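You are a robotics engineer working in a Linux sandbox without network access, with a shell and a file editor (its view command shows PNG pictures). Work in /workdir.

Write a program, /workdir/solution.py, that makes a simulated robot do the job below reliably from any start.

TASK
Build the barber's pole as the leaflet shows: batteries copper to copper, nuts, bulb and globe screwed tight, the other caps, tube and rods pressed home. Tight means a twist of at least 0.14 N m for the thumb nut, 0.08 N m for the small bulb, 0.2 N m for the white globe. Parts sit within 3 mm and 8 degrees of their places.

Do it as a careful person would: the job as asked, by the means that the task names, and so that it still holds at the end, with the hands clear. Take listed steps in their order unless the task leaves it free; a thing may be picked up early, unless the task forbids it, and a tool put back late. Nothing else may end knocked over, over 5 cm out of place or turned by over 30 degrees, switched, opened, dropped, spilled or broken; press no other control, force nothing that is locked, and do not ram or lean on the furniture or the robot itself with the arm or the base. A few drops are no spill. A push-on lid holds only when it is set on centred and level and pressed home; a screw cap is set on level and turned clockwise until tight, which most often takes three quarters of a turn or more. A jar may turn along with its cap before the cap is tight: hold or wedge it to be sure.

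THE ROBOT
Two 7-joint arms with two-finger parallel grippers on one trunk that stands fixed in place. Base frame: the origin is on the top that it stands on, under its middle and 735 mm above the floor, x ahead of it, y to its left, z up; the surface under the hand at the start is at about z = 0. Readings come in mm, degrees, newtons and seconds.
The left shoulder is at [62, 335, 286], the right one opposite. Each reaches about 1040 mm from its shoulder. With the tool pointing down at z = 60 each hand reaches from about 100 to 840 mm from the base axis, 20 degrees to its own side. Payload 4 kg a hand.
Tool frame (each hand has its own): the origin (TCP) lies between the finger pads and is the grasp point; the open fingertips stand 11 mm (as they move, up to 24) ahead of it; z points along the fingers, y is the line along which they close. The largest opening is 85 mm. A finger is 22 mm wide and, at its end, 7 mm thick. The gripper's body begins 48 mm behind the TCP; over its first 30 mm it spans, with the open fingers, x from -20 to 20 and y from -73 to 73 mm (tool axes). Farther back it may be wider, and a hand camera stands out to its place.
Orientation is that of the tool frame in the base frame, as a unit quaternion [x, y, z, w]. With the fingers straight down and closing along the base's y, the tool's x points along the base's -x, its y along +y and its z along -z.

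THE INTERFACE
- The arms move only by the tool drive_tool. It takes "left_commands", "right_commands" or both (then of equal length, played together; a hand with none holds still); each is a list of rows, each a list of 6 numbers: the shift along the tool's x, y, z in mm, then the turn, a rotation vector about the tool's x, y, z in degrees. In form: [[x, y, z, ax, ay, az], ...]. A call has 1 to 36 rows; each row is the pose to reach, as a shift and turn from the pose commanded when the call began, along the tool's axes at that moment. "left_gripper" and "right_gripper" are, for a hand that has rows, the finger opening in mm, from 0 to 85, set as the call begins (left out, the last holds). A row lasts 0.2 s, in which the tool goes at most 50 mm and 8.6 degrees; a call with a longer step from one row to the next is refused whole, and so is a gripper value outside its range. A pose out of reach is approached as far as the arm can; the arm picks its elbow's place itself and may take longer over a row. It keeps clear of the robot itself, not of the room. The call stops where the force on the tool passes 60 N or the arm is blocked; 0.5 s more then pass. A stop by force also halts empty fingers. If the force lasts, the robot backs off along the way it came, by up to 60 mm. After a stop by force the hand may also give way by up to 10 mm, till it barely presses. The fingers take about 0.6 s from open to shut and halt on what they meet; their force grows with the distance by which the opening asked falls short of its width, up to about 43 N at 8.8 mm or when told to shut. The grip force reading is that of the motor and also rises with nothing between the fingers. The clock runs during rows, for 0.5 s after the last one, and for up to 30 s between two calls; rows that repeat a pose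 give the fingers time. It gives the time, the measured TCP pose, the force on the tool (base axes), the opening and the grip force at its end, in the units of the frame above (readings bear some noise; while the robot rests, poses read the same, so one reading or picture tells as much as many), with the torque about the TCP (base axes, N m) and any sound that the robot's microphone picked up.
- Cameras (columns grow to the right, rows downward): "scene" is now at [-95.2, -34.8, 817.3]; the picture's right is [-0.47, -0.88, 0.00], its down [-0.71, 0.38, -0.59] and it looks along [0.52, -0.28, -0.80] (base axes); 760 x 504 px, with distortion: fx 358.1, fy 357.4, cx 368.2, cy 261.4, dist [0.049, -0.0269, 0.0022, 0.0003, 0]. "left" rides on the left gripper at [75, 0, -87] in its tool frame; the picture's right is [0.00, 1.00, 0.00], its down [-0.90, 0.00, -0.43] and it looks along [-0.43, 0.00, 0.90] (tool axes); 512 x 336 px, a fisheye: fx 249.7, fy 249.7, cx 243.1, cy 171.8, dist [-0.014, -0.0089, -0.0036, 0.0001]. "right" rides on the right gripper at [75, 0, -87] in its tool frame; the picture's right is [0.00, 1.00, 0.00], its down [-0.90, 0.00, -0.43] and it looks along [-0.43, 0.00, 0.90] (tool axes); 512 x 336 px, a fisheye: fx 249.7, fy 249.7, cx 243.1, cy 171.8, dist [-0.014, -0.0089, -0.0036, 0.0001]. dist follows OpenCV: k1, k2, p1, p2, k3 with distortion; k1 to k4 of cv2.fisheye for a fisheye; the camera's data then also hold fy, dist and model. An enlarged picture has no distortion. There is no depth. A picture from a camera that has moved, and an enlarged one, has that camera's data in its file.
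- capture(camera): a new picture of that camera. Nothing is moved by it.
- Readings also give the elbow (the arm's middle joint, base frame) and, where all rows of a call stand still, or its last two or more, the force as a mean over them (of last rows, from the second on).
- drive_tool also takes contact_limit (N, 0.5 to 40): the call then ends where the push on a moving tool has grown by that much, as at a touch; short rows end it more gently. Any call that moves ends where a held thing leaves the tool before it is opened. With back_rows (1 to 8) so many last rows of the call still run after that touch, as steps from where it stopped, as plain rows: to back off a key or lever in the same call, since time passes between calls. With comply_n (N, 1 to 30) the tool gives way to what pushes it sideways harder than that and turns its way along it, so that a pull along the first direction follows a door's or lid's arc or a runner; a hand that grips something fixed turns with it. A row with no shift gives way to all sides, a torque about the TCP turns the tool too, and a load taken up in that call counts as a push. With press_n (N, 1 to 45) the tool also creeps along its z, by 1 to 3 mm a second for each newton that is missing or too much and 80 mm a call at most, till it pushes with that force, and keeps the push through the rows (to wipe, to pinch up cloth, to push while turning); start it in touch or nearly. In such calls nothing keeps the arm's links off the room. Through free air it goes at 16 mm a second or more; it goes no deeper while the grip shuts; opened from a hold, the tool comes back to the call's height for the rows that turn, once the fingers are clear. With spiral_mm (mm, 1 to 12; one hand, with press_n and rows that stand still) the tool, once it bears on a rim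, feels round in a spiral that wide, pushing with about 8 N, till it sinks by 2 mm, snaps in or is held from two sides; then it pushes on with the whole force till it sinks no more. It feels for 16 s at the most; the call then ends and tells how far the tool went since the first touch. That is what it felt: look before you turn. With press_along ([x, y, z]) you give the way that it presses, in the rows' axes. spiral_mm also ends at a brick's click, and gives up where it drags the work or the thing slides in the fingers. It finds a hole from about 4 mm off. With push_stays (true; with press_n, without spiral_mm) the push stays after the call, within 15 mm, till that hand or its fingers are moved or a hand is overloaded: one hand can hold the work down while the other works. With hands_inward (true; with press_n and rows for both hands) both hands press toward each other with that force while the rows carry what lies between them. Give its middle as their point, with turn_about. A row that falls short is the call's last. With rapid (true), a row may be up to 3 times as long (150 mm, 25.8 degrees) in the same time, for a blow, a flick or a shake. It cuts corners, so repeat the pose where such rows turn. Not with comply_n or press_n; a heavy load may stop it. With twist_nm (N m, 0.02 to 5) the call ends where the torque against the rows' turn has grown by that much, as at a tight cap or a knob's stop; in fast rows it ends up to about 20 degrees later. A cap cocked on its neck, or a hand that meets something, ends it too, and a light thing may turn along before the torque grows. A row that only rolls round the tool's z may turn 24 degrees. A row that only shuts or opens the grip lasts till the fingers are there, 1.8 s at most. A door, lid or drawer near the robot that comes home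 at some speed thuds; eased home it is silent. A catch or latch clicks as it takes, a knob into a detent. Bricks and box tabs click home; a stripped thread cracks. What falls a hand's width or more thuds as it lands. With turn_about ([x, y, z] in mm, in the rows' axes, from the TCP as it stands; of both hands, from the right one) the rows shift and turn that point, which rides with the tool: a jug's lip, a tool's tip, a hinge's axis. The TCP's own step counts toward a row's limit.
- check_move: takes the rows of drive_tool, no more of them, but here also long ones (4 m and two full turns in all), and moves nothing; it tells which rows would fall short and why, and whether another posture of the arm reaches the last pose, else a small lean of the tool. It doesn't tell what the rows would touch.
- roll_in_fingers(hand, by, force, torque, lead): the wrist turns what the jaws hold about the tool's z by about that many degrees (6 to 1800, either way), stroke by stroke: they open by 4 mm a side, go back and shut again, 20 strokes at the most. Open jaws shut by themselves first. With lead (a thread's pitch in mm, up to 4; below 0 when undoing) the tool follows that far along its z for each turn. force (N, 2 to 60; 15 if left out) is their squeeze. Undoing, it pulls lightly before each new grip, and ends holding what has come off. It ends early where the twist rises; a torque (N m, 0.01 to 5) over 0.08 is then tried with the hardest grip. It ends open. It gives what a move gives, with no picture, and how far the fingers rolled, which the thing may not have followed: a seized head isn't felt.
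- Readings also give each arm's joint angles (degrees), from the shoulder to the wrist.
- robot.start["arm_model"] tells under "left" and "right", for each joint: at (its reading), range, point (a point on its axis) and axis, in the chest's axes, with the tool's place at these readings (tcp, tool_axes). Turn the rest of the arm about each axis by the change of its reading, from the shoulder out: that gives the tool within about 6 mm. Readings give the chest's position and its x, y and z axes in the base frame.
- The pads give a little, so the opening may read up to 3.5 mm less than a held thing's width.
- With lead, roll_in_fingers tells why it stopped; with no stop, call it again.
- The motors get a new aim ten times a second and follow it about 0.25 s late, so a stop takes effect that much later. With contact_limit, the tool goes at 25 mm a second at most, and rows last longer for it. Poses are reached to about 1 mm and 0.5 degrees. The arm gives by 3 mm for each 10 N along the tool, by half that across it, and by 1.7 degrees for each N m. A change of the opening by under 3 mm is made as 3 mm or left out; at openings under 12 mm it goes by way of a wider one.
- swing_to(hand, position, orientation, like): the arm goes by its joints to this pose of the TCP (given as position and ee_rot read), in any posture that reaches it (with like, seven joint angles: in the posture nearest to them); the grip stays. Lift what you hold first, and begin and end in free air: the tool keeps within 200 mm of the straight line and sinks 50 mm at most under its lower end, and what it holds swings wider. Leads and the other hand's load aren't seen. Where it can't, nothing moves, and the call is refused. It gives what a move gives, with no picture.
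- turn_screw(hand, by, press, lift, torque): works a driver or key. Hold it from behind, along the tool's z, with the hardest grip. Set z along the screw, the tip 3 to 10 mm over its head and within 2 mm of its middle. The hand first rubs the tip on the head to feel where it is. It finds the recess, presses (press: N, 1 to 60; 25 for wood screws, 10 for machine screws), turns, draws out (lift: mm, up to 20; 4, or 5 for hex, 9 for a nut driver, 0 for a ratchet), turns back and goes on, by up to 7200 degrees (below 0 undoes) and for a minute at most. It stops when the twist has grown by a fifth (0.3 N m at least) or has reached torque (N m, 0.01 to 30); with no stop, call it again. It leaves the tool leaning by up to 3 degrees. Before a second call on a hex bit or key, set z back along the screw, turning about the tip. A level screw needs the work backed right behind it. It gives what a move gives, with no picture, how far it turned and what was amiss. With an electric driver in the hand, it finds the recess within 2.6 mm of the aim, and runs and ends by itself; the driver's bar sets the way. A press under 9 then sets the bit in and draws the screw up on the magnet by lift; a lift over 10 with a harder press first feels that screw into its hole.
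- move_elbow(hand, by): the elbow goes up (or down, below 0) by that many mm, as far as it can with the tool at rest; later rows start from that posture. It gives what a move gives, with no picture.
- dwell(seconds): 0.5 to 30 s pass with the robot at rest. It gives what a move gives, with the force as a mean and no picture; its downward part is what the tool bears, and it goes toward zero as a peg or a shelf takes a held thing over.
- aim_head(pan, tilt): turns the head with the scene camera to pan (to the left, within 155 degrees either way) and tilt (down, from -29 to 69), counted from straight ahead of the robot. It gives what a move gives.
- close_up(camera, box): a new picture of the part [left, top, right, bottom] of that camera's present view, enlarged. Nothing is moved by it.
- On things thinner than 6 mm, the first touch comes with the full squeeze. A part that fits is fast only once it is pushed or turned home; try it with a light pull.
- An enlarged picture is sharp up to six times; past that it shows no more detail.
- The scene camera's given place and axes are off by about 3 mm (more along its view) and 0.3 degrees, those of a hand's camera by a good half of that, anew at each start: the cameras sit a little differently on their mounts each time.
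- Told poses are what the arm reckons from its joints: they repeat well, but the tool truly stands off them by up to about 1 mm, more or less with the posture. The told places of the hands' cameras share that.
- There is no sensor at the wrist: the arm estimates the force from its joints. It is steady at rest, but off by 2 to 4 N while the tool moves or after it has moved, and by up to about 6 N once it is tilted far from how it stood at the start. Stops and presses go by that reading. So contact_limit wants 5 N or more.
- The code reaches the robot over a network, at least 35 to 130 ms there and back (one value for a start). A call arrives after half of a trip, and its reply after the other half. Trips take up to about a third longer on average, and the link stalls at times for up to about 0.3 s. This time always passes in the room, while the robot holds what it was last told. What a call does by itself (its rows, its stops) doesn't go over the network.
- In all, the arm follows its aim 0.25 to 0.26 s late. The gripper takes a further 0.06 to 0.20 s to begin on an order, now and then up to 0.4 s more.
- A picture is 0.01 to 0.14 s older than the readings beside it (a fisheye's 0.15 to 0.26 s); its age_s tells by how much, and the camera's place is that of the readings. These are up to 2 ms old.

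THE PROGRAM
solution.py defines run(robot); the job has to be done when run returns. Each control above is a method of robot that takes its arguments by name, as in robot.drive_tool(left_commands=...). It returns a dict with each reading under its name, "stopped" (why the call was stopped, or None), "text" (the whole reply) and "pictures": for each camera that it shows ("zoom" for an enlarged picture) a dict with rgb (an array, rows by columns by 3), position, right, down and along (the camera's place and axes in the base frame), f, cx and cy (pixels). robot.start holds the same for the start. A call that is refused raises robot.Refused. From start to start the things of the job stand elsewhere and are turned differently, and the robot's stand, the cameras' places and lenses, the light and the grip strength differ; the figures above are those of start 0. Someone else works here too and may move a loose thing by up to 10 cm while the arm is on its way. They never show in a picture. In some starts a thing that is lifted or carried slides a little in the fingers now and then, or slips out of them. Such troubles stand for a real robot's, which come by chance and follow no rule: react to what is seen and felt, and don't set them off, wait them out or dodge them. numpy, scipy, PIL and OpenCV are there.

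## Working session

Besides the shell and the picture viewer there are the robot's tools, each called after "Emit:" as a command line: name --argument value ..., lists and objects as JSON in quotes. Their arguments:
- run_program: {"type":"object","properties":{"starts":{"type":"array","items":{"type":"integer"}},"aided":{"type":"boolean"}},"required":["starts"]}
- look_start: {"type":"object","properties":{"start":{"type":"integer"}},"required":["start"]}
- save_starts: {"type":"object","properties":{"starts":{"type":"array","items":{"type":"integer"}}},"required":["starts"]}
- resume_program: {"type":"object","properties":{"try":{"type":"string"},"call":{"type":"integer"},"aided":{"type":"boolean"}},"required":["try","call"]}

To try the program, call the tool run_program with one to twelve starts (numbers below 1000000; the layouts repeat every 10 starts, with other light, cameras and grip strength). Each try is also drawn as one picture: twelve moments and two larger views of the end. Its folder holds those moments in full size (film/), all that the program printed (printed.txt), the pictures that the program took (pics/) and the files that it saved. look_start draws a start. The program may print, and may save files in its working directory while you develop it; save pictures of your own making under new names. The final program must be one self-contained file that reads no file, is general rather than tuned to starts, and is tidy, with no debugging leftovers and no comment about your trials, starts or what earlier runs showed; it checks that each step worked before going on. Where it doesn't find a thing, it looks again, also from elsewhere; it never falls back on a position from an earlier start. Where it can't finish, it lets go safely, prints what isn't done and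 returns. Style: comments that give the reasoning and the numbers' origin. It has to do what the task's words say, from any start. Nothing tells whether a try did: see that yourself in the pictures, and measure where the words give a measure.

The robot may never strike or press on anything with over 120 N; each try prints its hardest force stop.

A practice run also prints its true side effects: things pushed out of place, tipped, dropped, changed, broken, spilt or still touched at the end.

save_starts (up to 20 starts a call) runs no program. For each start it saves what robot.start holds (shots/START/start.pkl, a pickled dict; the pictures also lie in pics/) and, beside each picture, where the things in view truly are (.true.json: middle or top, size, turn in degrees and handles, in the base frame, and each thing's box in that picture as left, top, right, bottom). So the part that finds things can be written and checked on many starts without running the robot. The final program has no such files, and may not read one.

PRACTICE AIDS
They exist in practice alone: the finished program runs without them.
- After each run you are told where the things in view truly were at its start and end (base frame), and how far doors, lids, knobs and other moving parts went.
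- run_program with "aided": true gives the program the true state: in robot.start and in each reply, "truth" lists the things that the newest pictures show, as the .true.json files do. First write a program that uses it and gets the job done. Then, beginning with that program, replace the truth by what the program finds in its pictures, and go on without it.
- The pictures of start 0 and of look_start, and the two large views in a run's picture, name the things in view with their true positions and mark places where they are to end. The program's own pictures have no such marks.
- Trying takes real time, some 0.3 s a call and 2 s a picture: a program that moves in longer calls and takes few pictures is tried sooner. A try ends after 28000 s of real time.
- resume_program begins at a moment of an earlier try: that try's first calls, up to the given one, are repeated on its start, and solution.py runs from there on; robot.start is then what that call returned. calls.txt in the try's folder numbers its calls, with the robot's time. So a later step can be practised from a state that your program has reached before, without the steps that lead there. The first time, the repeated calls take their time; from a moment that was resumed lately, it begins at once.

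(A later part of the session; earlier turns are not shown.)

```bash
cd /workdir; cat src/g_room.py src/i_take.py
```

```text
# ----------------------------------------------------------------------------- keeping clear

class Thing:
    """One part of the kit and where it is; part tells how it lies.  In the hand, held is its pose
    in the tool's frame, and seen is that pose as the camera had it when the part was taken."""

    def __init__(self, part, pose):
        self.kind, self.part, self.pose = part, part, pose
        self.seated = self.built = False        # let go in its place; found right there
        self.astray = self.fallen = False       # it has to be looked for; it has been on its side
        self.flipped = False                    # it is upside down, though it does not look so
        self.hold, self.held, self.seen = HOLDS.get(part), None, None
        self.misfits = 0
        self.homes = [pose]                     # the racks and seats that it may drop back into

    def __str__(self):
        return "the " + self.part.name


# The robot's own column and the feet of its arms, measured in pictures.
OWN_BODY = np.vstack([body.surface(14) for body in (
    post(56, 0, 60), Block((-95, -33, 60), (73, 33, 110)), post(19, 0, 600).moved(shift(-5, 0, 100) @ turn(y=-7)),
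    post(60, 0, 300, *SHOULDER[:2]), post(60, 0, 300, SHOULDER[0], -SHOULDER[1]))])


def hand_boxes(opening, free=0.0):
    """The hand in the tool's frame, as pairs of corners, measured in pictures of it.  What lies
    between the fingers counts as hand, but for the width that is left free."""
    half, tip = opening / 2, tip_reach(opening)
    fingers = [((-11, free / 2, -50), (11, half + 13, tip)), ((-17, free / 2, -50), (17, half + 36, tip - 35))]
    return fingers + [((x0, -y1, z0), (x1, -y0, z1)) for (x0, y0, z0), (x1, y1, z1) in fingers] + [
        ((-20, -half / 2 - 54, -110), (20, half / 2 + 54, -30)),                # the fingers' links
        ((-54, -44, -330), (44, 44, -70)),                                      # body and wrist
        ((40, -20, -125), (102, 20, -72)), ((40, -48, -190), (88, 48, -115))]   # camera


def clearance(poses, boxes, points):
    """The least gap between the points and the boxes of a tool that takes these poses, up to 40 mm."""
    least = 40.0
    for pose in poses:
        x, y, z = np.float32(carry(inv(pose), points).T)
        for (x0, y0, z0), (x1, y1, z1) in boxes:
            near = (z < z1 + least) & (z > z0 - least) & (x < x1 + least) & (x > x0 - least)
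            if near.any():
                beyond = [np.maximum(np.maximum(low - v[near], v[near] - high), 0)
                          for v, low, high in ((x, x0, x1), (y, y0, y1), (z, z0, z1))]
                least = min(least, math.sqrt(sum(b * b for b in beyond).min()))
    return least


def forearm_gap(pose, points):
    """The forearm is 100 mm thick."""
    along, off = forearm(pose), points - carry(pose, [0, 0, -WRIST_BACK])
    return np.linalg.norm(off - np.outer(np.clip(off @ along, -314, 0), along), axis=1).min(initial=90) - 50


def at_height(pose, z):
    """The tool moved along its own axis to this height."""
    return pose @ shift(z=(z - pose[2, 3]) / pose[2, 2])


def backed(pose, z):
    return at_height(pose, max(z, pose[2, 3]))


class Lost(Trouble):
    """The part has left the fingers."""


class Mover:
    """Takes the hand, and what it carries, about the table."""

    def __init__(self, robot):
        self.arm = Arm(robot)
        self.left = LeftArm(self.arm)
        self.things = []
        self.fixed = OWN_BODY       # points on all that stays where it is

    def built(self, part=None):
        return [thing for thing in self.things if thing.built and part in (None, thing.part)]

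    @property
    def carried(self):
        return next((thing for thing in self.things if thing.held is not None), None)

    def obstacles(self, *but):
        return np.vstack([self.fixed] + [carry(thing.pose, thing.part.cloud) for thing in self.things
                                       if thing.held is None and thing not in but])

    def gap(self, poses, opening, points):
        """The clearance of the hand, of what it carries, and of the forearm over the pole's top."""
        least, thing = clearance(poses, hand_boxes(opening), points), self.carried
        if thing:
            least = min(least, clearance([pose @ thing.held for pose in poses], [thing.part.box], points))
        return min(least, self.headroom(poses[-1]))

    def headroom(self, pose):
        return min((forearm_gap(pose, carry(thing.pose, thing.part.cloud)) for thing in self.built()
                    if thing.pose[2, 3] > 190 and reachable(pose, 0)), default=40.0)

    def after(self, stopped):
        """Keeps track of what is carried."""
        thing = self.carried
        if thing:
            thing.pose = self.arm.pose @ thing.held
            if self.arm.opening < thing.hold.width - 5 or "left the tool" in (stopped or ""):
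                thing.held, thing.astray, thing.fallen = None, True, True
                raise Lost(f"{thing} slipped out of the fingers")
        return stopped

    def move(self, *goals, **options):
        """Goes through the goals, and once more to the last if the arm has ended beside it."""
        for way in (goals, goals[-1:]):
            stopped = self.after(self.arm.go(*way, **options))
            if stopped and "contact_limit" not in options:
                raise Trouble("the arm was stopped: " + stopped)
            short = np.linalg.norm((goals[-1] - self.arm.pose)[:3, 3])
            if stopped or short < 4:
                return stopped
            log('SHORT', (self.arm.pose - goals[-1])[:3, 3].round(1), snd(self.arm))
            if short > 25:      # the straight way from here may not be free
                break
        raise Trouble("the arm fell short of its goal")

    def raised(self, pose, z):
        """The pose at another height.  An empty hand goes there along its fingers, a part straight up."""
        return shift(z=z - pose[2, 3]) @ pose if self.carried else at_height(pose, z)

    def route(self, corners, goal, opening, points, dearest):
        """Cuts the level way through the corners into stretches, and raises each till it has 16 mm
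        to everything (more for a long part; less near its ends, if those have less).  Returns what it costs by length and
        height, and its poses; nothing, if it costs more than dearest."""
        stations, bends, lowest = corners[:1], [], corners[0][2, 3]
        for corner in corners[1:]:
            stations = stations + line(stations[-1], corner, 40)
            bends.append(len(stations) - 1)
        first, last = (self.gap([pose], opening, points) - 0.5 for pose in (self.arm.aim, goal))
        heights, cost, room = [], 0.0, self.carried.part.room if self.carried else 14
        for here, there in zip(stations, stations[1:]):
            enough = min(room + 2, max(first, room - 4) + apart(here, stations[0]) / 4, max(last, 3) + apart(there, stations[-1]) / 4)
            for z in lowest + np.r_[0:60:8, 64:400:15]:
                price = (apart(here, there) + 1) * (z - lowest + 100)
                if cost + price > dearest:
                    return None
                stretch = line(self.raised(here, z), self.raised(there, z), 14)
                if reachable(stretch[-1], 0) and self.gap(stretch, opening, points) >= enough:
                    break
            else:
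                return None
            heights.append(z)
            cost += price
        if self.carried:        # one hill only
            heights = np.minimum(np.maximum.accumulate(heights), np.maximum.accumulate(heights[::-1])[::-1])
        else:
            heights = [max(heights)] * len(heights)
        way = [self.raised(station, z) for k, (station, before, beyond)
               in enumerate(zip(stations, [None, *heights], [*heights, None])) if before != beyond or k in bends
               for z in dict.fromkeys((before, beyond)) if z is not None]
        # Under the plate's rim, higher up is not always freer: go over it all once more.
        legs = zip([self.arm.aim] + way, way + [goal], [first] + [3] * (len(way) - 1) + [last])
        if all(self.gap(line(here, there, 14), opening, points) >= min(enough, 3) - 1 for here, there, enough in legs):
            return cost, way
        return None

    def travel(self, goal, grip=None):
        """Up, across, and in.  A part is carried low, and round what is tall rather
        than over it, and slowly, so that it neither falls nor rolls far if it slips."""
        self.arm.lift_elbow()
        start, points, thing = self.arm.aim, self.obstacles(), self.carried
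        opening = max(self.arm.opening, grip or 0)
        lowest = tip_reach(opening) + 50
        if thing:
            lowest = thing.part.room - 2 + max(pose[2, 3] - carry(pose @ thing.held, thing.part.cloud)[:, 2].min() for pose in (start, goal))
        if not thing or apart(start, goal) < 30:
            lowest = max(lowest, min(start[2, 3], goal[2, 3]))
        first, last = self.raised(start, lowest), self.raised(goal, lowest)
        best = self.route([first, last], goal, opening, points, math.inf)
        if not best or thing and max(pose[2, 3] for pose in best[1]) > max(start[2, 3], goal[2, 3]) + 40:
            for end, azimuth in itertools.product((last, first), range(0, 360, 45)):
                beside = shift(*carry(turn(z=azimuth), [110, 0, 0])) @ end
                if reachable(beside):
                    best = self.route([first, beside, last], goal, opening, points, best[0] if best else math.inf) or best
        if not best:
            raise Trouble("the hand finds no free way")
        way = best[1]
        if way[0][2, 3] < start[2, 3] and not thing:
            way[0] = start      # an empty hand comes down on a slope
        if way[0][2, 3] > start[2, 3] + 5 and grip:
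            self.move(way.pop(0))
        log('  travel', int(start[2, 3]), [int(T[2, 3]) for T in way], int(goal[2, 3]))
        self.move(*way, goal, step=24 if thing else 45, grip=grip, settle=True)
        jl(self.arm)


# ----------------------------------------------------------------------------- handling things

class Handler(Finder):
    """Takes parts up, and sets them on their feet again if they have fallen."""

    def plan(self, thing, goal):
        """The best hold on the thing and its tool poses: one that takes the thing, and one that has
        it at the goal.  Nothing, if the hand has no room."""
        best = math.inf, None
        for hold in holds_of(thing.part):
            if best[0] > 60:        # what a gap of 2 mm costs
                best = min(best, self.grips(thing, hold, goal), key=lambda entry: entry[0])
        if best[0] < 400: log(' plan %.0f' % best[0], 'along', best[1].along, 'w', best[1].width, 'lean %.0f' % np.linalg.norm(tilt_and_yaw(best[2])[0]), 'rolls %.0f %.0f' % (wrist_roll(best[2]), wrist_roll(best[3])))
        return best[1:] if best[0] < 400 else None

    def grips(self, thing, hold, goal):
        """Tries the tool's yaws and leans with this hold.  Narrow gaps cost most, then leaning, then
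        rolling the wrist.  Returns the least cost, the hold and the two tool poses."""
        part = thing.part
        points, boxes = self.obstacles(thing), hand_boxes(hold.open, hold.width) + hand_boxes(hold.width, hold.width)
        anyway = range(0, 360, 10)
        goals = [goal @ turn(z=yaw) for yaw in anyway] if part.period == 0 else [goal]
        roll, best = wrist_roll(self.arm.aim), (math.inf, None)

        def cost(pose, rise):
            if not (reachable(pose) and reachable(shift(z=rise) @ pose)):
                return math.inf
            lowest = min(carry(pose, [[x, 0, tip_reach(hold.width)] for x in (-11, 11)])[:, 2])
            gap = min(clearance([pose, shift(z=26) @ pose], boxes, points[points[:, 2] > lowest - 1]), max(self.headroom(pose), 0))
            return 100 / (gap + 0.1) ** 2 + 150 / (gap + 5) + (wrist_roll(pose) / 90) ** 2

        def blind(pose):        # the camera has to see a rod's lower end, so it stays outside the tube
            return part is ROD and goal[2, 3] > 20 and pose[:2, 0] @ (goal - self.built(COVER)[0].pose)[:2, 3] < 0

        for lean in (0, 8, -8, 16, -16, 24, -24, 32, -32):
            if best[0] < 3 * abs(lean) or abs(lean) > 16 and goal[2, 3] > 205:      # there the left hand is near
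                break
            # Leaning lowers one corner of the fingertips, which are 22 mm wide.
            tips = shift(hold.along, 0, hold.tips + 11 * abs(math.sin(math.radians(lean))))
            tool = DOWN @ turn(y=lean) @ shift(x=-hold.aside, z=-tip_reach(hold.width))
            puts = None
            for grip in (tips @ turn(z=yaw) @ tool for yaw in hold.yaws or anyway):
                if puts is None or part.period:
                    puts = [(cost(at @ grip, 40), at @ grip) for at in goals if not blind(at @ grip)]
                taking, first = cost(thing.pose @ grip, 100), wrist_roll(thing.pose @ grip)
                for putting, put in puts:
                    total = taking + putting + 3 * abs(lean) + (abs(first - roll) + abs(wrist_roll(put) - first)) / 30
                    if total < best[0]:
                        best = total, hold, thing.pose @ grip, put
        return best

    def planned(self, thing, goal):
        plan = self.plan(thing, goal)
        if not plan:
            raise Trouble(f"the hand cannot get at {thing}")
        thing.hold = plan[0]
        return plan[1:]

    def close_on(self, thing, grasp):
        """Goes down round the thing and shuts the fingers."""
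        arm, hold = self.arm, thing.hold
        if self.move(grasp, step=8, contact_limit=8) and arm.pose[2, 3] > grasp[2, 3] + 2.5:
            raise Trouble(f"the fingers met something on their way down to {thing}")
        if abs(arm.fingers(hold.shut) - hold.width) > 3.5:
            log('NOHOLD', arm.opening, arm.now['right_gripper_force'], snd(arm))
            raise Trouble(f"the fingers did not get hold of {thing}")
        thing.held = inv(arm.pose) @ thing.pose

    def take(self, thing, goal):
        """Picks the thing up.  Returns the goal, turned as suits the grip if the part is round."""
        grasp, put = self.planned(thing, goal)
        arm, part, hold = self.arm, thing.part, thing.hold
        self.travel(backed(grasp, grasp[2, 3] + part.height - hold.tips + 18), grip=hold.open)
        view = self.eyes.picture(carry(thing.pose, [0, 0, part.level]), min(part.radius + 16, 70))
        _, score = fit(view, part.bodies, thing.pose, frame=level(arm.pose), y=2, z=4)
        log(' still there %.2f' % score, (_ - thing.pose)[:3, 3].round(1))
        if score < 0.3 and not thing.astray:
            raise Trouble(f"{thing} is no longer where it was")
        self.close_on(thing, grasp)
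        # The fingers bring the part's axis into the plane midway between them.
        held = thing.held
        x, y, z = carry(held, [hold.along, 0, hold.tips + 8])
        thing.held = shift(x, 0, z) @ turn(x=math.degrees(math.atan(held[1, 2] / held[2, 2]))) @ shift(-x, -y, -z) @ held
        goal = put @ inv(grasp) @ thing.pose
        thing.seen = self.in_hand(thing, thing.held)[0]
        self.move(shift(z=part.room + part.rack[:, 2].max(initial=0) * (thing.pose[2, 3] > 2)) @ arm.aim, step=15)
        return goal

    def in_hand(self, thing, guess, *wider):
        """The thing's pose in the tool's frame as the camera has it, and the fit's score.  Only
        sideways and up or down is it free: the camera cannot tell its distance as finely.  wider
        are further freedoms, each with how much better it has to fit, as it has more chances to."""
        tool, part = self.arm.pose, thing.part
        middle = carry(tool @ guess, [thing.hold.along, 0, 160 if part is ROD else thing.hold.tips + 8])
        view = self.eyes.picture(middle, min(part.radius + 16, 70) + (part.room - 7) * bool(wider))
        frame, tries = shift(*(middle - tool[:3, 3])) @ level(tool), [(0, {"z": 4}), *wider]
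        fits = [fit(view, part.top, tool @ guess, frame=frame, y=1.5, **free) for _, free in tries]
        pose, score = fits[np.argmax([score - margin for (_, score), (margin, _) in zip(fits, tries)])]
        log(' in hand', '#%d' % self.arm.robot.n, [(round(s, 2), (inv(tool) @ T - thing.held)[:3, 3].round(1).tolist()) for T, s in fits], 'w', self.arm.opening)
        return inv(tool) @ pose, score

    def mind_slide(self, thing):
        """Compares the thing in the hand with how it looked when taken, which cancels the errors of
        shape and camera; a change under 2 mm is noise.  It may have slid along the fingers, a short
        part may have tipped between them, and a ball-shaped one toward either."""
        part, wider = thing.part, [(0.05, {"z": thing.part.room - 3})]
        if part.height < 100:
            wider.append((0.15, {"z": 5, "ay": 15, **({"ax": 15} if part in (GLOBE, FINIAL) else {})}))
        seen, score = self.in_hand(thing, thing.seen, *wider)
        if score > 0.35 and np.linalg.norm((seen - thing.seen)[:3, 3]) > 2:
            log(' SLID', (seen - thing.seen)[:3, 3].round(1), rotvec(seen @ inv(thing.seen)).round(1))
            thing.held, thing.seen = seen @ inv(thing.seen) @ thing.held, seen

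    def ease(self):
        """After a push the arm's aim lies deeper than the tool, by some 0.4 mm for each newton."""
        for _ in range(2):
            if self.arm.force[2] > 6:
                self.arm.play([shift(z=0.4 * (self.arm.force[2] - 1)) @ self.arm.aim])
                self.arm.aim = self.arm.pose

    def let_go(self, thing):
        self.ease()
        rep(self.arm, thing.held, thing.pose, 'eased')
        thing.pose, thing.held = self.arm.pose @ thing.held, None
        self.arm.fingers(thing.hold.width + 9)

    def set_down(self, thing, height):
        """Lowers the thing in the hand onto the table from about this height."""
        self.move(shift(z=-height - 2) @ self.arm.aim, step=2, contact_limit=5)
        self.let_go(thing)

    def turning(self, thing, pose, spare):
        """How the hand turns a toppled thing at this pose back by up to 90 degrees: its poses over
        the thing, at it, and on the way.  Nothing, if it has no room.  It sets out leaning by 54
        degrees with the camera on top and ends at 36 the other way, which keeps its body off the table."""
        part, hold = thing.part, HOLDS[thing.part]
        angle, reach = min(part.tilt, 90), tip_reach(hold.width)
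        tips = [[x, 0, reach] for x in (-11, 11)]

        def leaning(lean, points, over):
            tool = pose @ shift(*part.grip) @ turn(y=lean) @ DOWN @ shift(z=6 - reach)
            return shift(z=max(over - carry(tool, points)[:, 2].min(), 0)) @ tool

        grasp = leaning(0.6 * angle, tips, 1)
        held = inv(grasp) @ pose
        over = [shift(z=part.height + 15) @ leaning(lean, tips, 1) for lean in (0, 0.6 * angle)]
        way = [leaning(0.6 * angle - a, np.vstack([tips, carry(held, part.cloud)]), 8) for a in np.linspace(0, angle, 14)]
        poses = line(*over, 45)[3::2] + [grasp] + way[::3] + [way[-1] @ shift(z=-50)]
        if not all(limber(T, spare) for T in poses + over):
            return None
        points = self.obstacles(thing)
        gap = min(clearance(poses, hand_boxes(hold.open, hold.width), points), forearm_gap(grasp, points) - 10,
                  clearance([T @ held for T in way[::3]], [part.box], points))
        return (over, grasp, way) if gap > 4 + 8 * spare else None

    def turn_over(self, thing, over, grasp, way):
        arm, part, thing.hold = self.arm, thing.part, HOLDS[thing.part]
        self.travel(over[0], grip=thing.hold.open)
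        try:
            self.move(over[1])
            jl(self.arm, 'leaning')
            self.close_on(thing, grasp)
            if self.after(arm.play(way + way[-1:])):
                raise Trouble(f"the hand was stopped while it turned {thing}")
            jl(self.arm, 'turned')
            self.set_down(thing, 8)
        finally:        # nothing else is planned for a hand that leans so far
            thing.held, back = None, arm.aim @ shift(z=-50)
            arm.fingers(thing.hold.open)
            arm.go(back, level(shift(z=max(thing.kind.height + 50 - back[2, 3], 0)) @ back), step=25)
        thing.part = thing.kind if part.tilt < 180 else next(other for other in TOPPLED if other.kind is thing.kind)
        thing.pose = upright(*carry(thing.pose, part.grip)[:2], 0, tilt_and_yaw(grasp)[1])

    def clearings(self, thing):
        """Poses on the table that leave room all round the thing, the nearest and least turned first."""
        points = self.obstacles(thing)
        for spot in sorted(self.spots, key=lambda spot: np.linalg.norm(spot - thing.pose[:3, 3])):
            if np.linalg.norm(points[:, :2] - spot[:2], axis=1).min() > thing.part.box[1][1] + 35:
                for turned in sorted(range(-160, 181, 20), key=abs):
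                    pose = upright(*spot, yaw_of(thing.pose) + turned)
                    if clearance([pose], [thing.part.box], points) > 30:
                        yield pose

    def set_aside(self, thing, *wishes):
        """Puts the thing in the nearest clearing that meets the first wish, or else the next."""
        if not self.carried:
            self.planned(thing, thing.pose)     # no use looking for a clearing, if it cannot be taken
        for wish in wishes or [lambda pose: True]:
            for pose in filter(wish, self.clearings(thing)):
                if reachable(pose @ inv(thing.held)) if self.carried else self.plan(thing, pose):
                    goal = pose if self.carried else self.take(thing, pose)
                    log(' aside to', goal[:2, 3].round(), round(yaw_of(goal)))
                    self.travel(shift(z=thing.part.room) @ goal @ inv(thing.held))
                    self.set_down(thing, thing.part.room)
                    self.move(backed(self.arm.aim, thing.part.height + 45))
                    thing.pose, thing.astray = goal, True
                    return
        raise Trouble(f"there is no room on the table for {thing}")

    def set_up(self, thing, goal):
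        """Finds a thing that has gone astray, and sees to it that it stands where it can be taken to the goal."""
        def handy(pose):
            here, thing.pose = thing.pose, pose
            plan, thing.pose = self.plan(thing, nearest(goal, thing.part, yaw_of(pose))), here
            return plan

        for _ in range(7):
            self.find(thing)
            if thing.flipped and thing.part is thing.kind:
                thing.part, thing.flipped = UPSIDE_DOWN[thing.kind], False
            # The height was seen to a millimetre or two.  What is over a floor by more is propped on something.
            floor = min(self.guesses(thing, thing.pose[:3, 3], 0), key=lambda guess: abs(guess[1] - thing.pose[2, 3]))[1]
            flat = thing.pose[2, 3] < floor + 3 and thing.pose[2, 2] > 0.997
            if flat:
                thing.pose = upright(*thing.pose[:2, 3], floor, yaw_of(thing.pose))
            if thing.part is thing.kind:
                if flat and handy(thing.pose):
                    thing.astray = False
                    return
                self.set_aside(thing, lambda pose: abs(wrap(yaw_of(pose) - yaw_of(goal), thing.part.period or 20)) <= 30 and handy(pose))
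                continue
            thing.fallen = True
            yaws = range(0, 360, 20) if thing.part.round else [0]
            ways = (self.turning(thing, thing.pose @ turn(z=yaw), 0) for yaw in yaws if flat and not floor)
            way = next(filter(None, ways), None)
            if way:
                self.turn_over(thing, *way)
            else:
                self.set_aside(thing, lambda pose: self.turning(thing, pose, 1), lambda pose: self.turning(thing, pose, 0.3))
        raise Trouble(f"{thing} does not stay on its feet")
```

```bash
cd /workdir; ls runs | tail -8; for r in runs/053* runs/054*; do echo $r; grep -v "travel\|^ *J\|centre" $r/printed.txt | cut -c1-230 | head -90; done
```

```text
050_start65
050_start69
051_start70
051_start71
051_start72
052_start72
053_start71
054_start71
runs/053_start71
runs/054_start71
```

```bash
cd /workdir; cat dev/xlib.py; cat dev/sub.py
```

```text
import pickle, json, time
class Counted:
    def __init__(s, robot):
        s._r=robot; s.n=0; s.start=robot.start; s.Refused=robot.Refused
        if 'right' not in s.start.get('pictures',{}):
            s.start=dict(s.start); s.start['pictures']=s.capture(camera='right')['pictures']
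    def __getattr__(s, k):
        f=getattr(s._r,k)
        def g(**kw):
            r=f(**kw); s.n+=1; return r
        return g
def keep(v,name):
    pickle.dump(dict(position=v.told[:3,3], right=v.told[:3,0], down=v.told[:3,1], along=v.told[:3,2], f=v.focal, cx=v.centre[0], cy=v.centre[1], rgb=v.rgb),open(name+'.pkl','wb'))
LOG=open('log.txt','w')
def log(*a): print(*a,file=LOG,flush=True)
def tru(a,name,near=None):
    ts=[t for t in a.now.get('truth',[]) if name in t['name']]
    if near is not None: ts=sorted(ts,key=lambda t:np.hypot(t['centre'][0]-near[0,3],t['centre'][1]-near[1,3]))[:1]
    return ' '.join('T(%d %d z%d y%d t%d)'%(*t['centre'][:2],t['foot_top_z'][0],t['yaw'],t['tilt']) for t in ts)
def snd(a): return [l for l in a.now['text'].split('\n') if not l.startswith(('left_','right_','chest','head','clock','right joints','left joints'))]
NAMES={KNOB:'switch cap',DISC:'disc',DRUM:'drum',TUBE:'tube',ROD:'rod',PLATE:'crown',HOLDER:'holder',BULB:'bulb',GLOBE:'globe',FINIAL:'finial',SIGN:'sign',NUT:'nut',COVER:'cover',MOTOR:'motor',BATTERY:'battery'}
def rep(a,held,goal,label):
    n=a.now; s=' | '.join(s.replace('the right tool went since the first touch','went').replace('(right hand)','')[:64] for s in snd(a) if 'changed by as much' not in s)
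    log(' ',label,'#%d'%a.robot.n,(a.pose@held-goal)[:3,3].round(1),'F%.0f'%n['right_contact_force'][2],tru(a,rep.name,goal),s)
rep.name='zz'

def zoomtruth(b,thing):
    if thing.part is NUT: return
    r=b.arm.robot.close_up(camera='right',box=[215,150,275,215])
    log('    Z',' '.join('%s(%d %d z%d y%d t%d)'%(t['name'].split()[-1],*t['centre'][:2],t['foot_top_z'][0],t['yaw'],t['tilt']) for t in r.get('truth',[])), '|', ' '.join('%s(y%d t%d)'%(t['name'].split()[-1],t['yaw'],t['tilt']) for t in b.arm.now.get('truth',[]) if 'rod' in t['name'] or 'tube' in t['name']))

class Top:
    """experiment helpers for the top of the pole"""
    def __init__(s,robot):
        s.b=Builder(Counted(robot)); s.arm=s.b.arm; s.place=s.arm.pose[:3,3].copy()
    def T(s,name):
        return next((t for t in s.arm.now.get('truth',[]) if name in t['name']),None)
    def st(s,tag):
        arm=s.arm; n=arm.now; ts=n.get('truth',[])
        log(tag,'#%d'%arm.robot.n,'Tz %.2f'%n['right_ft_torque'][2],'F %.0f %.0f %.0f'%tuple(arm.force),'p %.1f %.1f %.1f'%tuple(arm.pose[:3,3]-s.place),'w',arm.opening,'g',n['right_gripper_force'],
            'rods',*['%d'%t['tilt'] for t in ts if 'rod' in t['name']],
            ' '.join('%s(y%d t%d z%d)'%(t['name'].split()[-1][:2],t['yaw'],t['tilt'],t['foot_top_z'][0]) for t in ts if any(k in t['name'] for k in ('tube','crown','holder','bulb','globe')) and t['centre'][2]>100),n.get('heard',''),n['stopped'] or '',n.get('fingers rolled',''))
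    def turnby(s,a,grip=None,dz=0,per=12,**kw):
        arm=s.arm; x,y,z=carry(inv(arm.aim),s.place+[0,0,dz]); k=math.ceil(abs(a)/per)
        rows=[[x,y,z,0,0,0]]*(2 if grip is not None else 0)+[[x,y,z,0,0,a*min(i+1,k)/k] for i in range(k+1)]
        arm.call('drive_tool',right_commands=rows,**({'right_gripper':grip} if grip is not None else {}),**kw)
    def repress(s,top,opening,forces=(12,18,25,32)):
        """top: z of the spot"""
        arm=s.arm; arm.fingers(opening); back=arm.aim
        tool=upright(*s.place[:2],top,tilt_and_yaw(arm.aim)[1])@DOWN@shift(0,0,-tip_reach(0))
        arm.go(shift(z=20)@tool); arm.fingers(0); arm.go(shift(z=-4)@tool,step=3,contact_limit=6); s.st('  touch')
        for f in forces:
            s.b.press(f,rows=5); s.st('  press%d'%f)
        arm.go(shift(z=20)@tool,step=10); arm.fingers(opening); arm.go(back); arm.heard=''
def pure(s,a,grip=None,per=23.5,still=1,**kw):
    k=math.ceil(abs(a)/per)
    rows=[[0,0,0,0,0,0]]*(3 if grip is not None else 0)+[[0,0,0,0,0,a*min(i+1,k)/k] for i in range(k+still)]
    s.arm.call('drive_tool',right_commands=rows,**({'right_gripper':grip} if grip is not None else {}),**kw)
def side(s,P,bodies,h,half,screens=()):
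    arm=s.arm; v=s.b.eyes.picture(carry(P,[0,0,h]),half); tool=arm.pose
    p,sc=fit(v,bodies,P,frame=level(tool),y=2.5,z=2,x=1.5,screens=screens)
    return carry(inv(tool),carry(p,[0,0,h])),sc,tool
def swing_of(arm):
    w=carry(arm.pose,[0,0,-WRIST_BACK])-SHOULDER; e=np.array(arm.now['right_elbow'])-SHOULDER
    w/=np.linalg.norm(w); up=np.array([0,0,1.])-w[2]*w; up/=np.linalg.norm(up)
    return math.degrees(math.atan2(e@np.cross(up,w),e@up))
def jl(arm,tag=''):
    log(' J',tag,'#%d'%arm.robot.n,*np.int32(arm.pose[:3,3]),'roll %.0f'%wrist_roll(arm.pose),'swing %.0f'%swing_of(arm),'j',*np.int32(arm.now['right_joint angles']),'e',*np.int32(arm.now['right_elbow']),arm.now['stopped'] or '')
def top(arm,tag):
    n=arm.now; ts=n.get('truth',[])
    log(' ',tag,'#%d'%arm.robot.n,'Tz %.2f'%n['right_ft_torque'][2],'F %.0f %.0f %.0f'%tuple(arm.force),'p %.1f %.1f %.1f'%tuple(arm.pose[:3,3]),'w',arm.opening,'g',n['right_gripper_force'],'L %.0f %.0f %.0f T%.2f'%(*n['left_contact_force'],n['left_ft_torque'][2]),
        ' '.join('%s(y%d t%d z%d)'%(t['name'].split()[-1][:2],t['yaw'],t['tilt'],t['foot_top_z'][0]) for t in ts if any(k in t['name'] for k in ('tube','crown','holder','bulb','globe','finial')) and t['centre'][2]>100),n.get('heard',''),n['stopped'] or '')
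def restore(robot,upto,foot=(435.6,-247.9,140.4),loose={GLOBE:(255,4,0),FINIAL:(338,58,0),SIGN:(215,138,126)},mount=(1.74,0.1,1.41,0.06,0.06,0.09)):
    b=Builder(Counted(robot)); b.eyes.mount=CAMERA@moving(*mount)
    f=Thing(FOOT,upright(*foot[:2],0,foot[2])); f.built=True; b.things=[f]
    for seat in SEATS[:upto]:
        t=Thing(seat.part,b.built(seat.support)[0].pose@seat.place); t.built=t.seated=True; b.things.append(t)
    for p,(x,y,w) in loose.items():
        if not b.built(p): b.things.append(Thing(p,upright(x,y,p.rest,w)))
    return b
def lt(arm,tag,goal):
    n=arm.now; d=inv(goal)@arm.pose_of('left')
    log('  L',tag,'#%d'%arm.robot.n,'off',d[:3,3].round(1),rotvec(d).round(1),'F %.0f %.0f %.0f'%tuple(n['left_contact_force']),'T %.2f %.2f %.2f'%tuple(n['left_ft_torque']),'w',n['left_grip_width'],'j',*np.int32(n['left_joint angles']),n.get('heard',''),n['stopped'] or '')
PARTLIST=list(KIT)+TOPPLED
def dump_state(b,k):
    r=lambda T: None if T is None else np.round(T,5).tolist()
    d=dict(step=k,call=b.arm.robot.n,mount=r(b.eyes.mount),off=np.mean(b.eyes.offsets,axis=0).tolist(),snaps=b.arm.snaps,pops=b.arm.pops,aim=r(b.arm.aim),
           things=[dict(kind=PARTLIST.index(t.kind),part=PARTLIST.index(t.part),pose=r(t.pose),homes=[r(h) for h in t.homes],f=[t.seated,t.built,t.astray,t.fallen,t.flipped]) for t in b.things])
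    open('state.txt','a').write(json.dumps(d)+'\n')
def load_state(robot,text):
    d=json.loads(text); b=Builder(Counted(robot)); b.arm.robot.n=d['call']; b.eyes.mount=np.array(d['mount']); b.eyes.offsets=[np.array(d['off'])]*50; b.arm.snaps=d['snaps']; b.arm.pops=d['pops']
    def ortho(T):
        T=np.array(T); T[:3,:3]=Rotation.from_matrix(T[:3,:3]).as_matrix(); return T
    b.eyes.mount=ortho(b.eyes.mount)
    for e in d['things']: b.things.append(Thing(PARTLIST[e['kind']],ortho(e['homes'][0])))
    b.map_table(next(t for t in b.things if t.kind is FOOT))
    for t,e in zip(b.things,d['things']):
        t.part=PARTLIST[e['part']]; t.pose=ortho(e['pose']); t.homes=[ortho(h) for h in e['homes']]; t.seated,t.built,t.astray,t.fallen,t.flipped=e['f']
    return b,d['step']
def finish(b,k,last=20):
    try:
        for k in range(k,last):
            dump_state(b,k); b.step(SEATS[k])
        dump_state(b,last); log('DONE',b.arm.now['clock'],'loose',b.loose())
    except Trouble as x:
        print('GAVE UP',x); log('GAVE UP',x)
    b.withdraw()
def sub(f,a,b,n=1):
    f=f if '/' in f else '/workdir/src/'+f
    s=open(f).read(); assert s.count(a)>=1,(f,a); open(f,'w').write(s.replace(a,b) if n==0 else s.replace(a,b,n))
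def between(f,a,b,new):
    f=f if '/' in f else '/workdir/src/'+f
    s=open(f).read(); i=s.index(a); j=len(s) if b is None else s.index(b,i+1); open(f,'w').write(s[:i]+new+s[j:])
```

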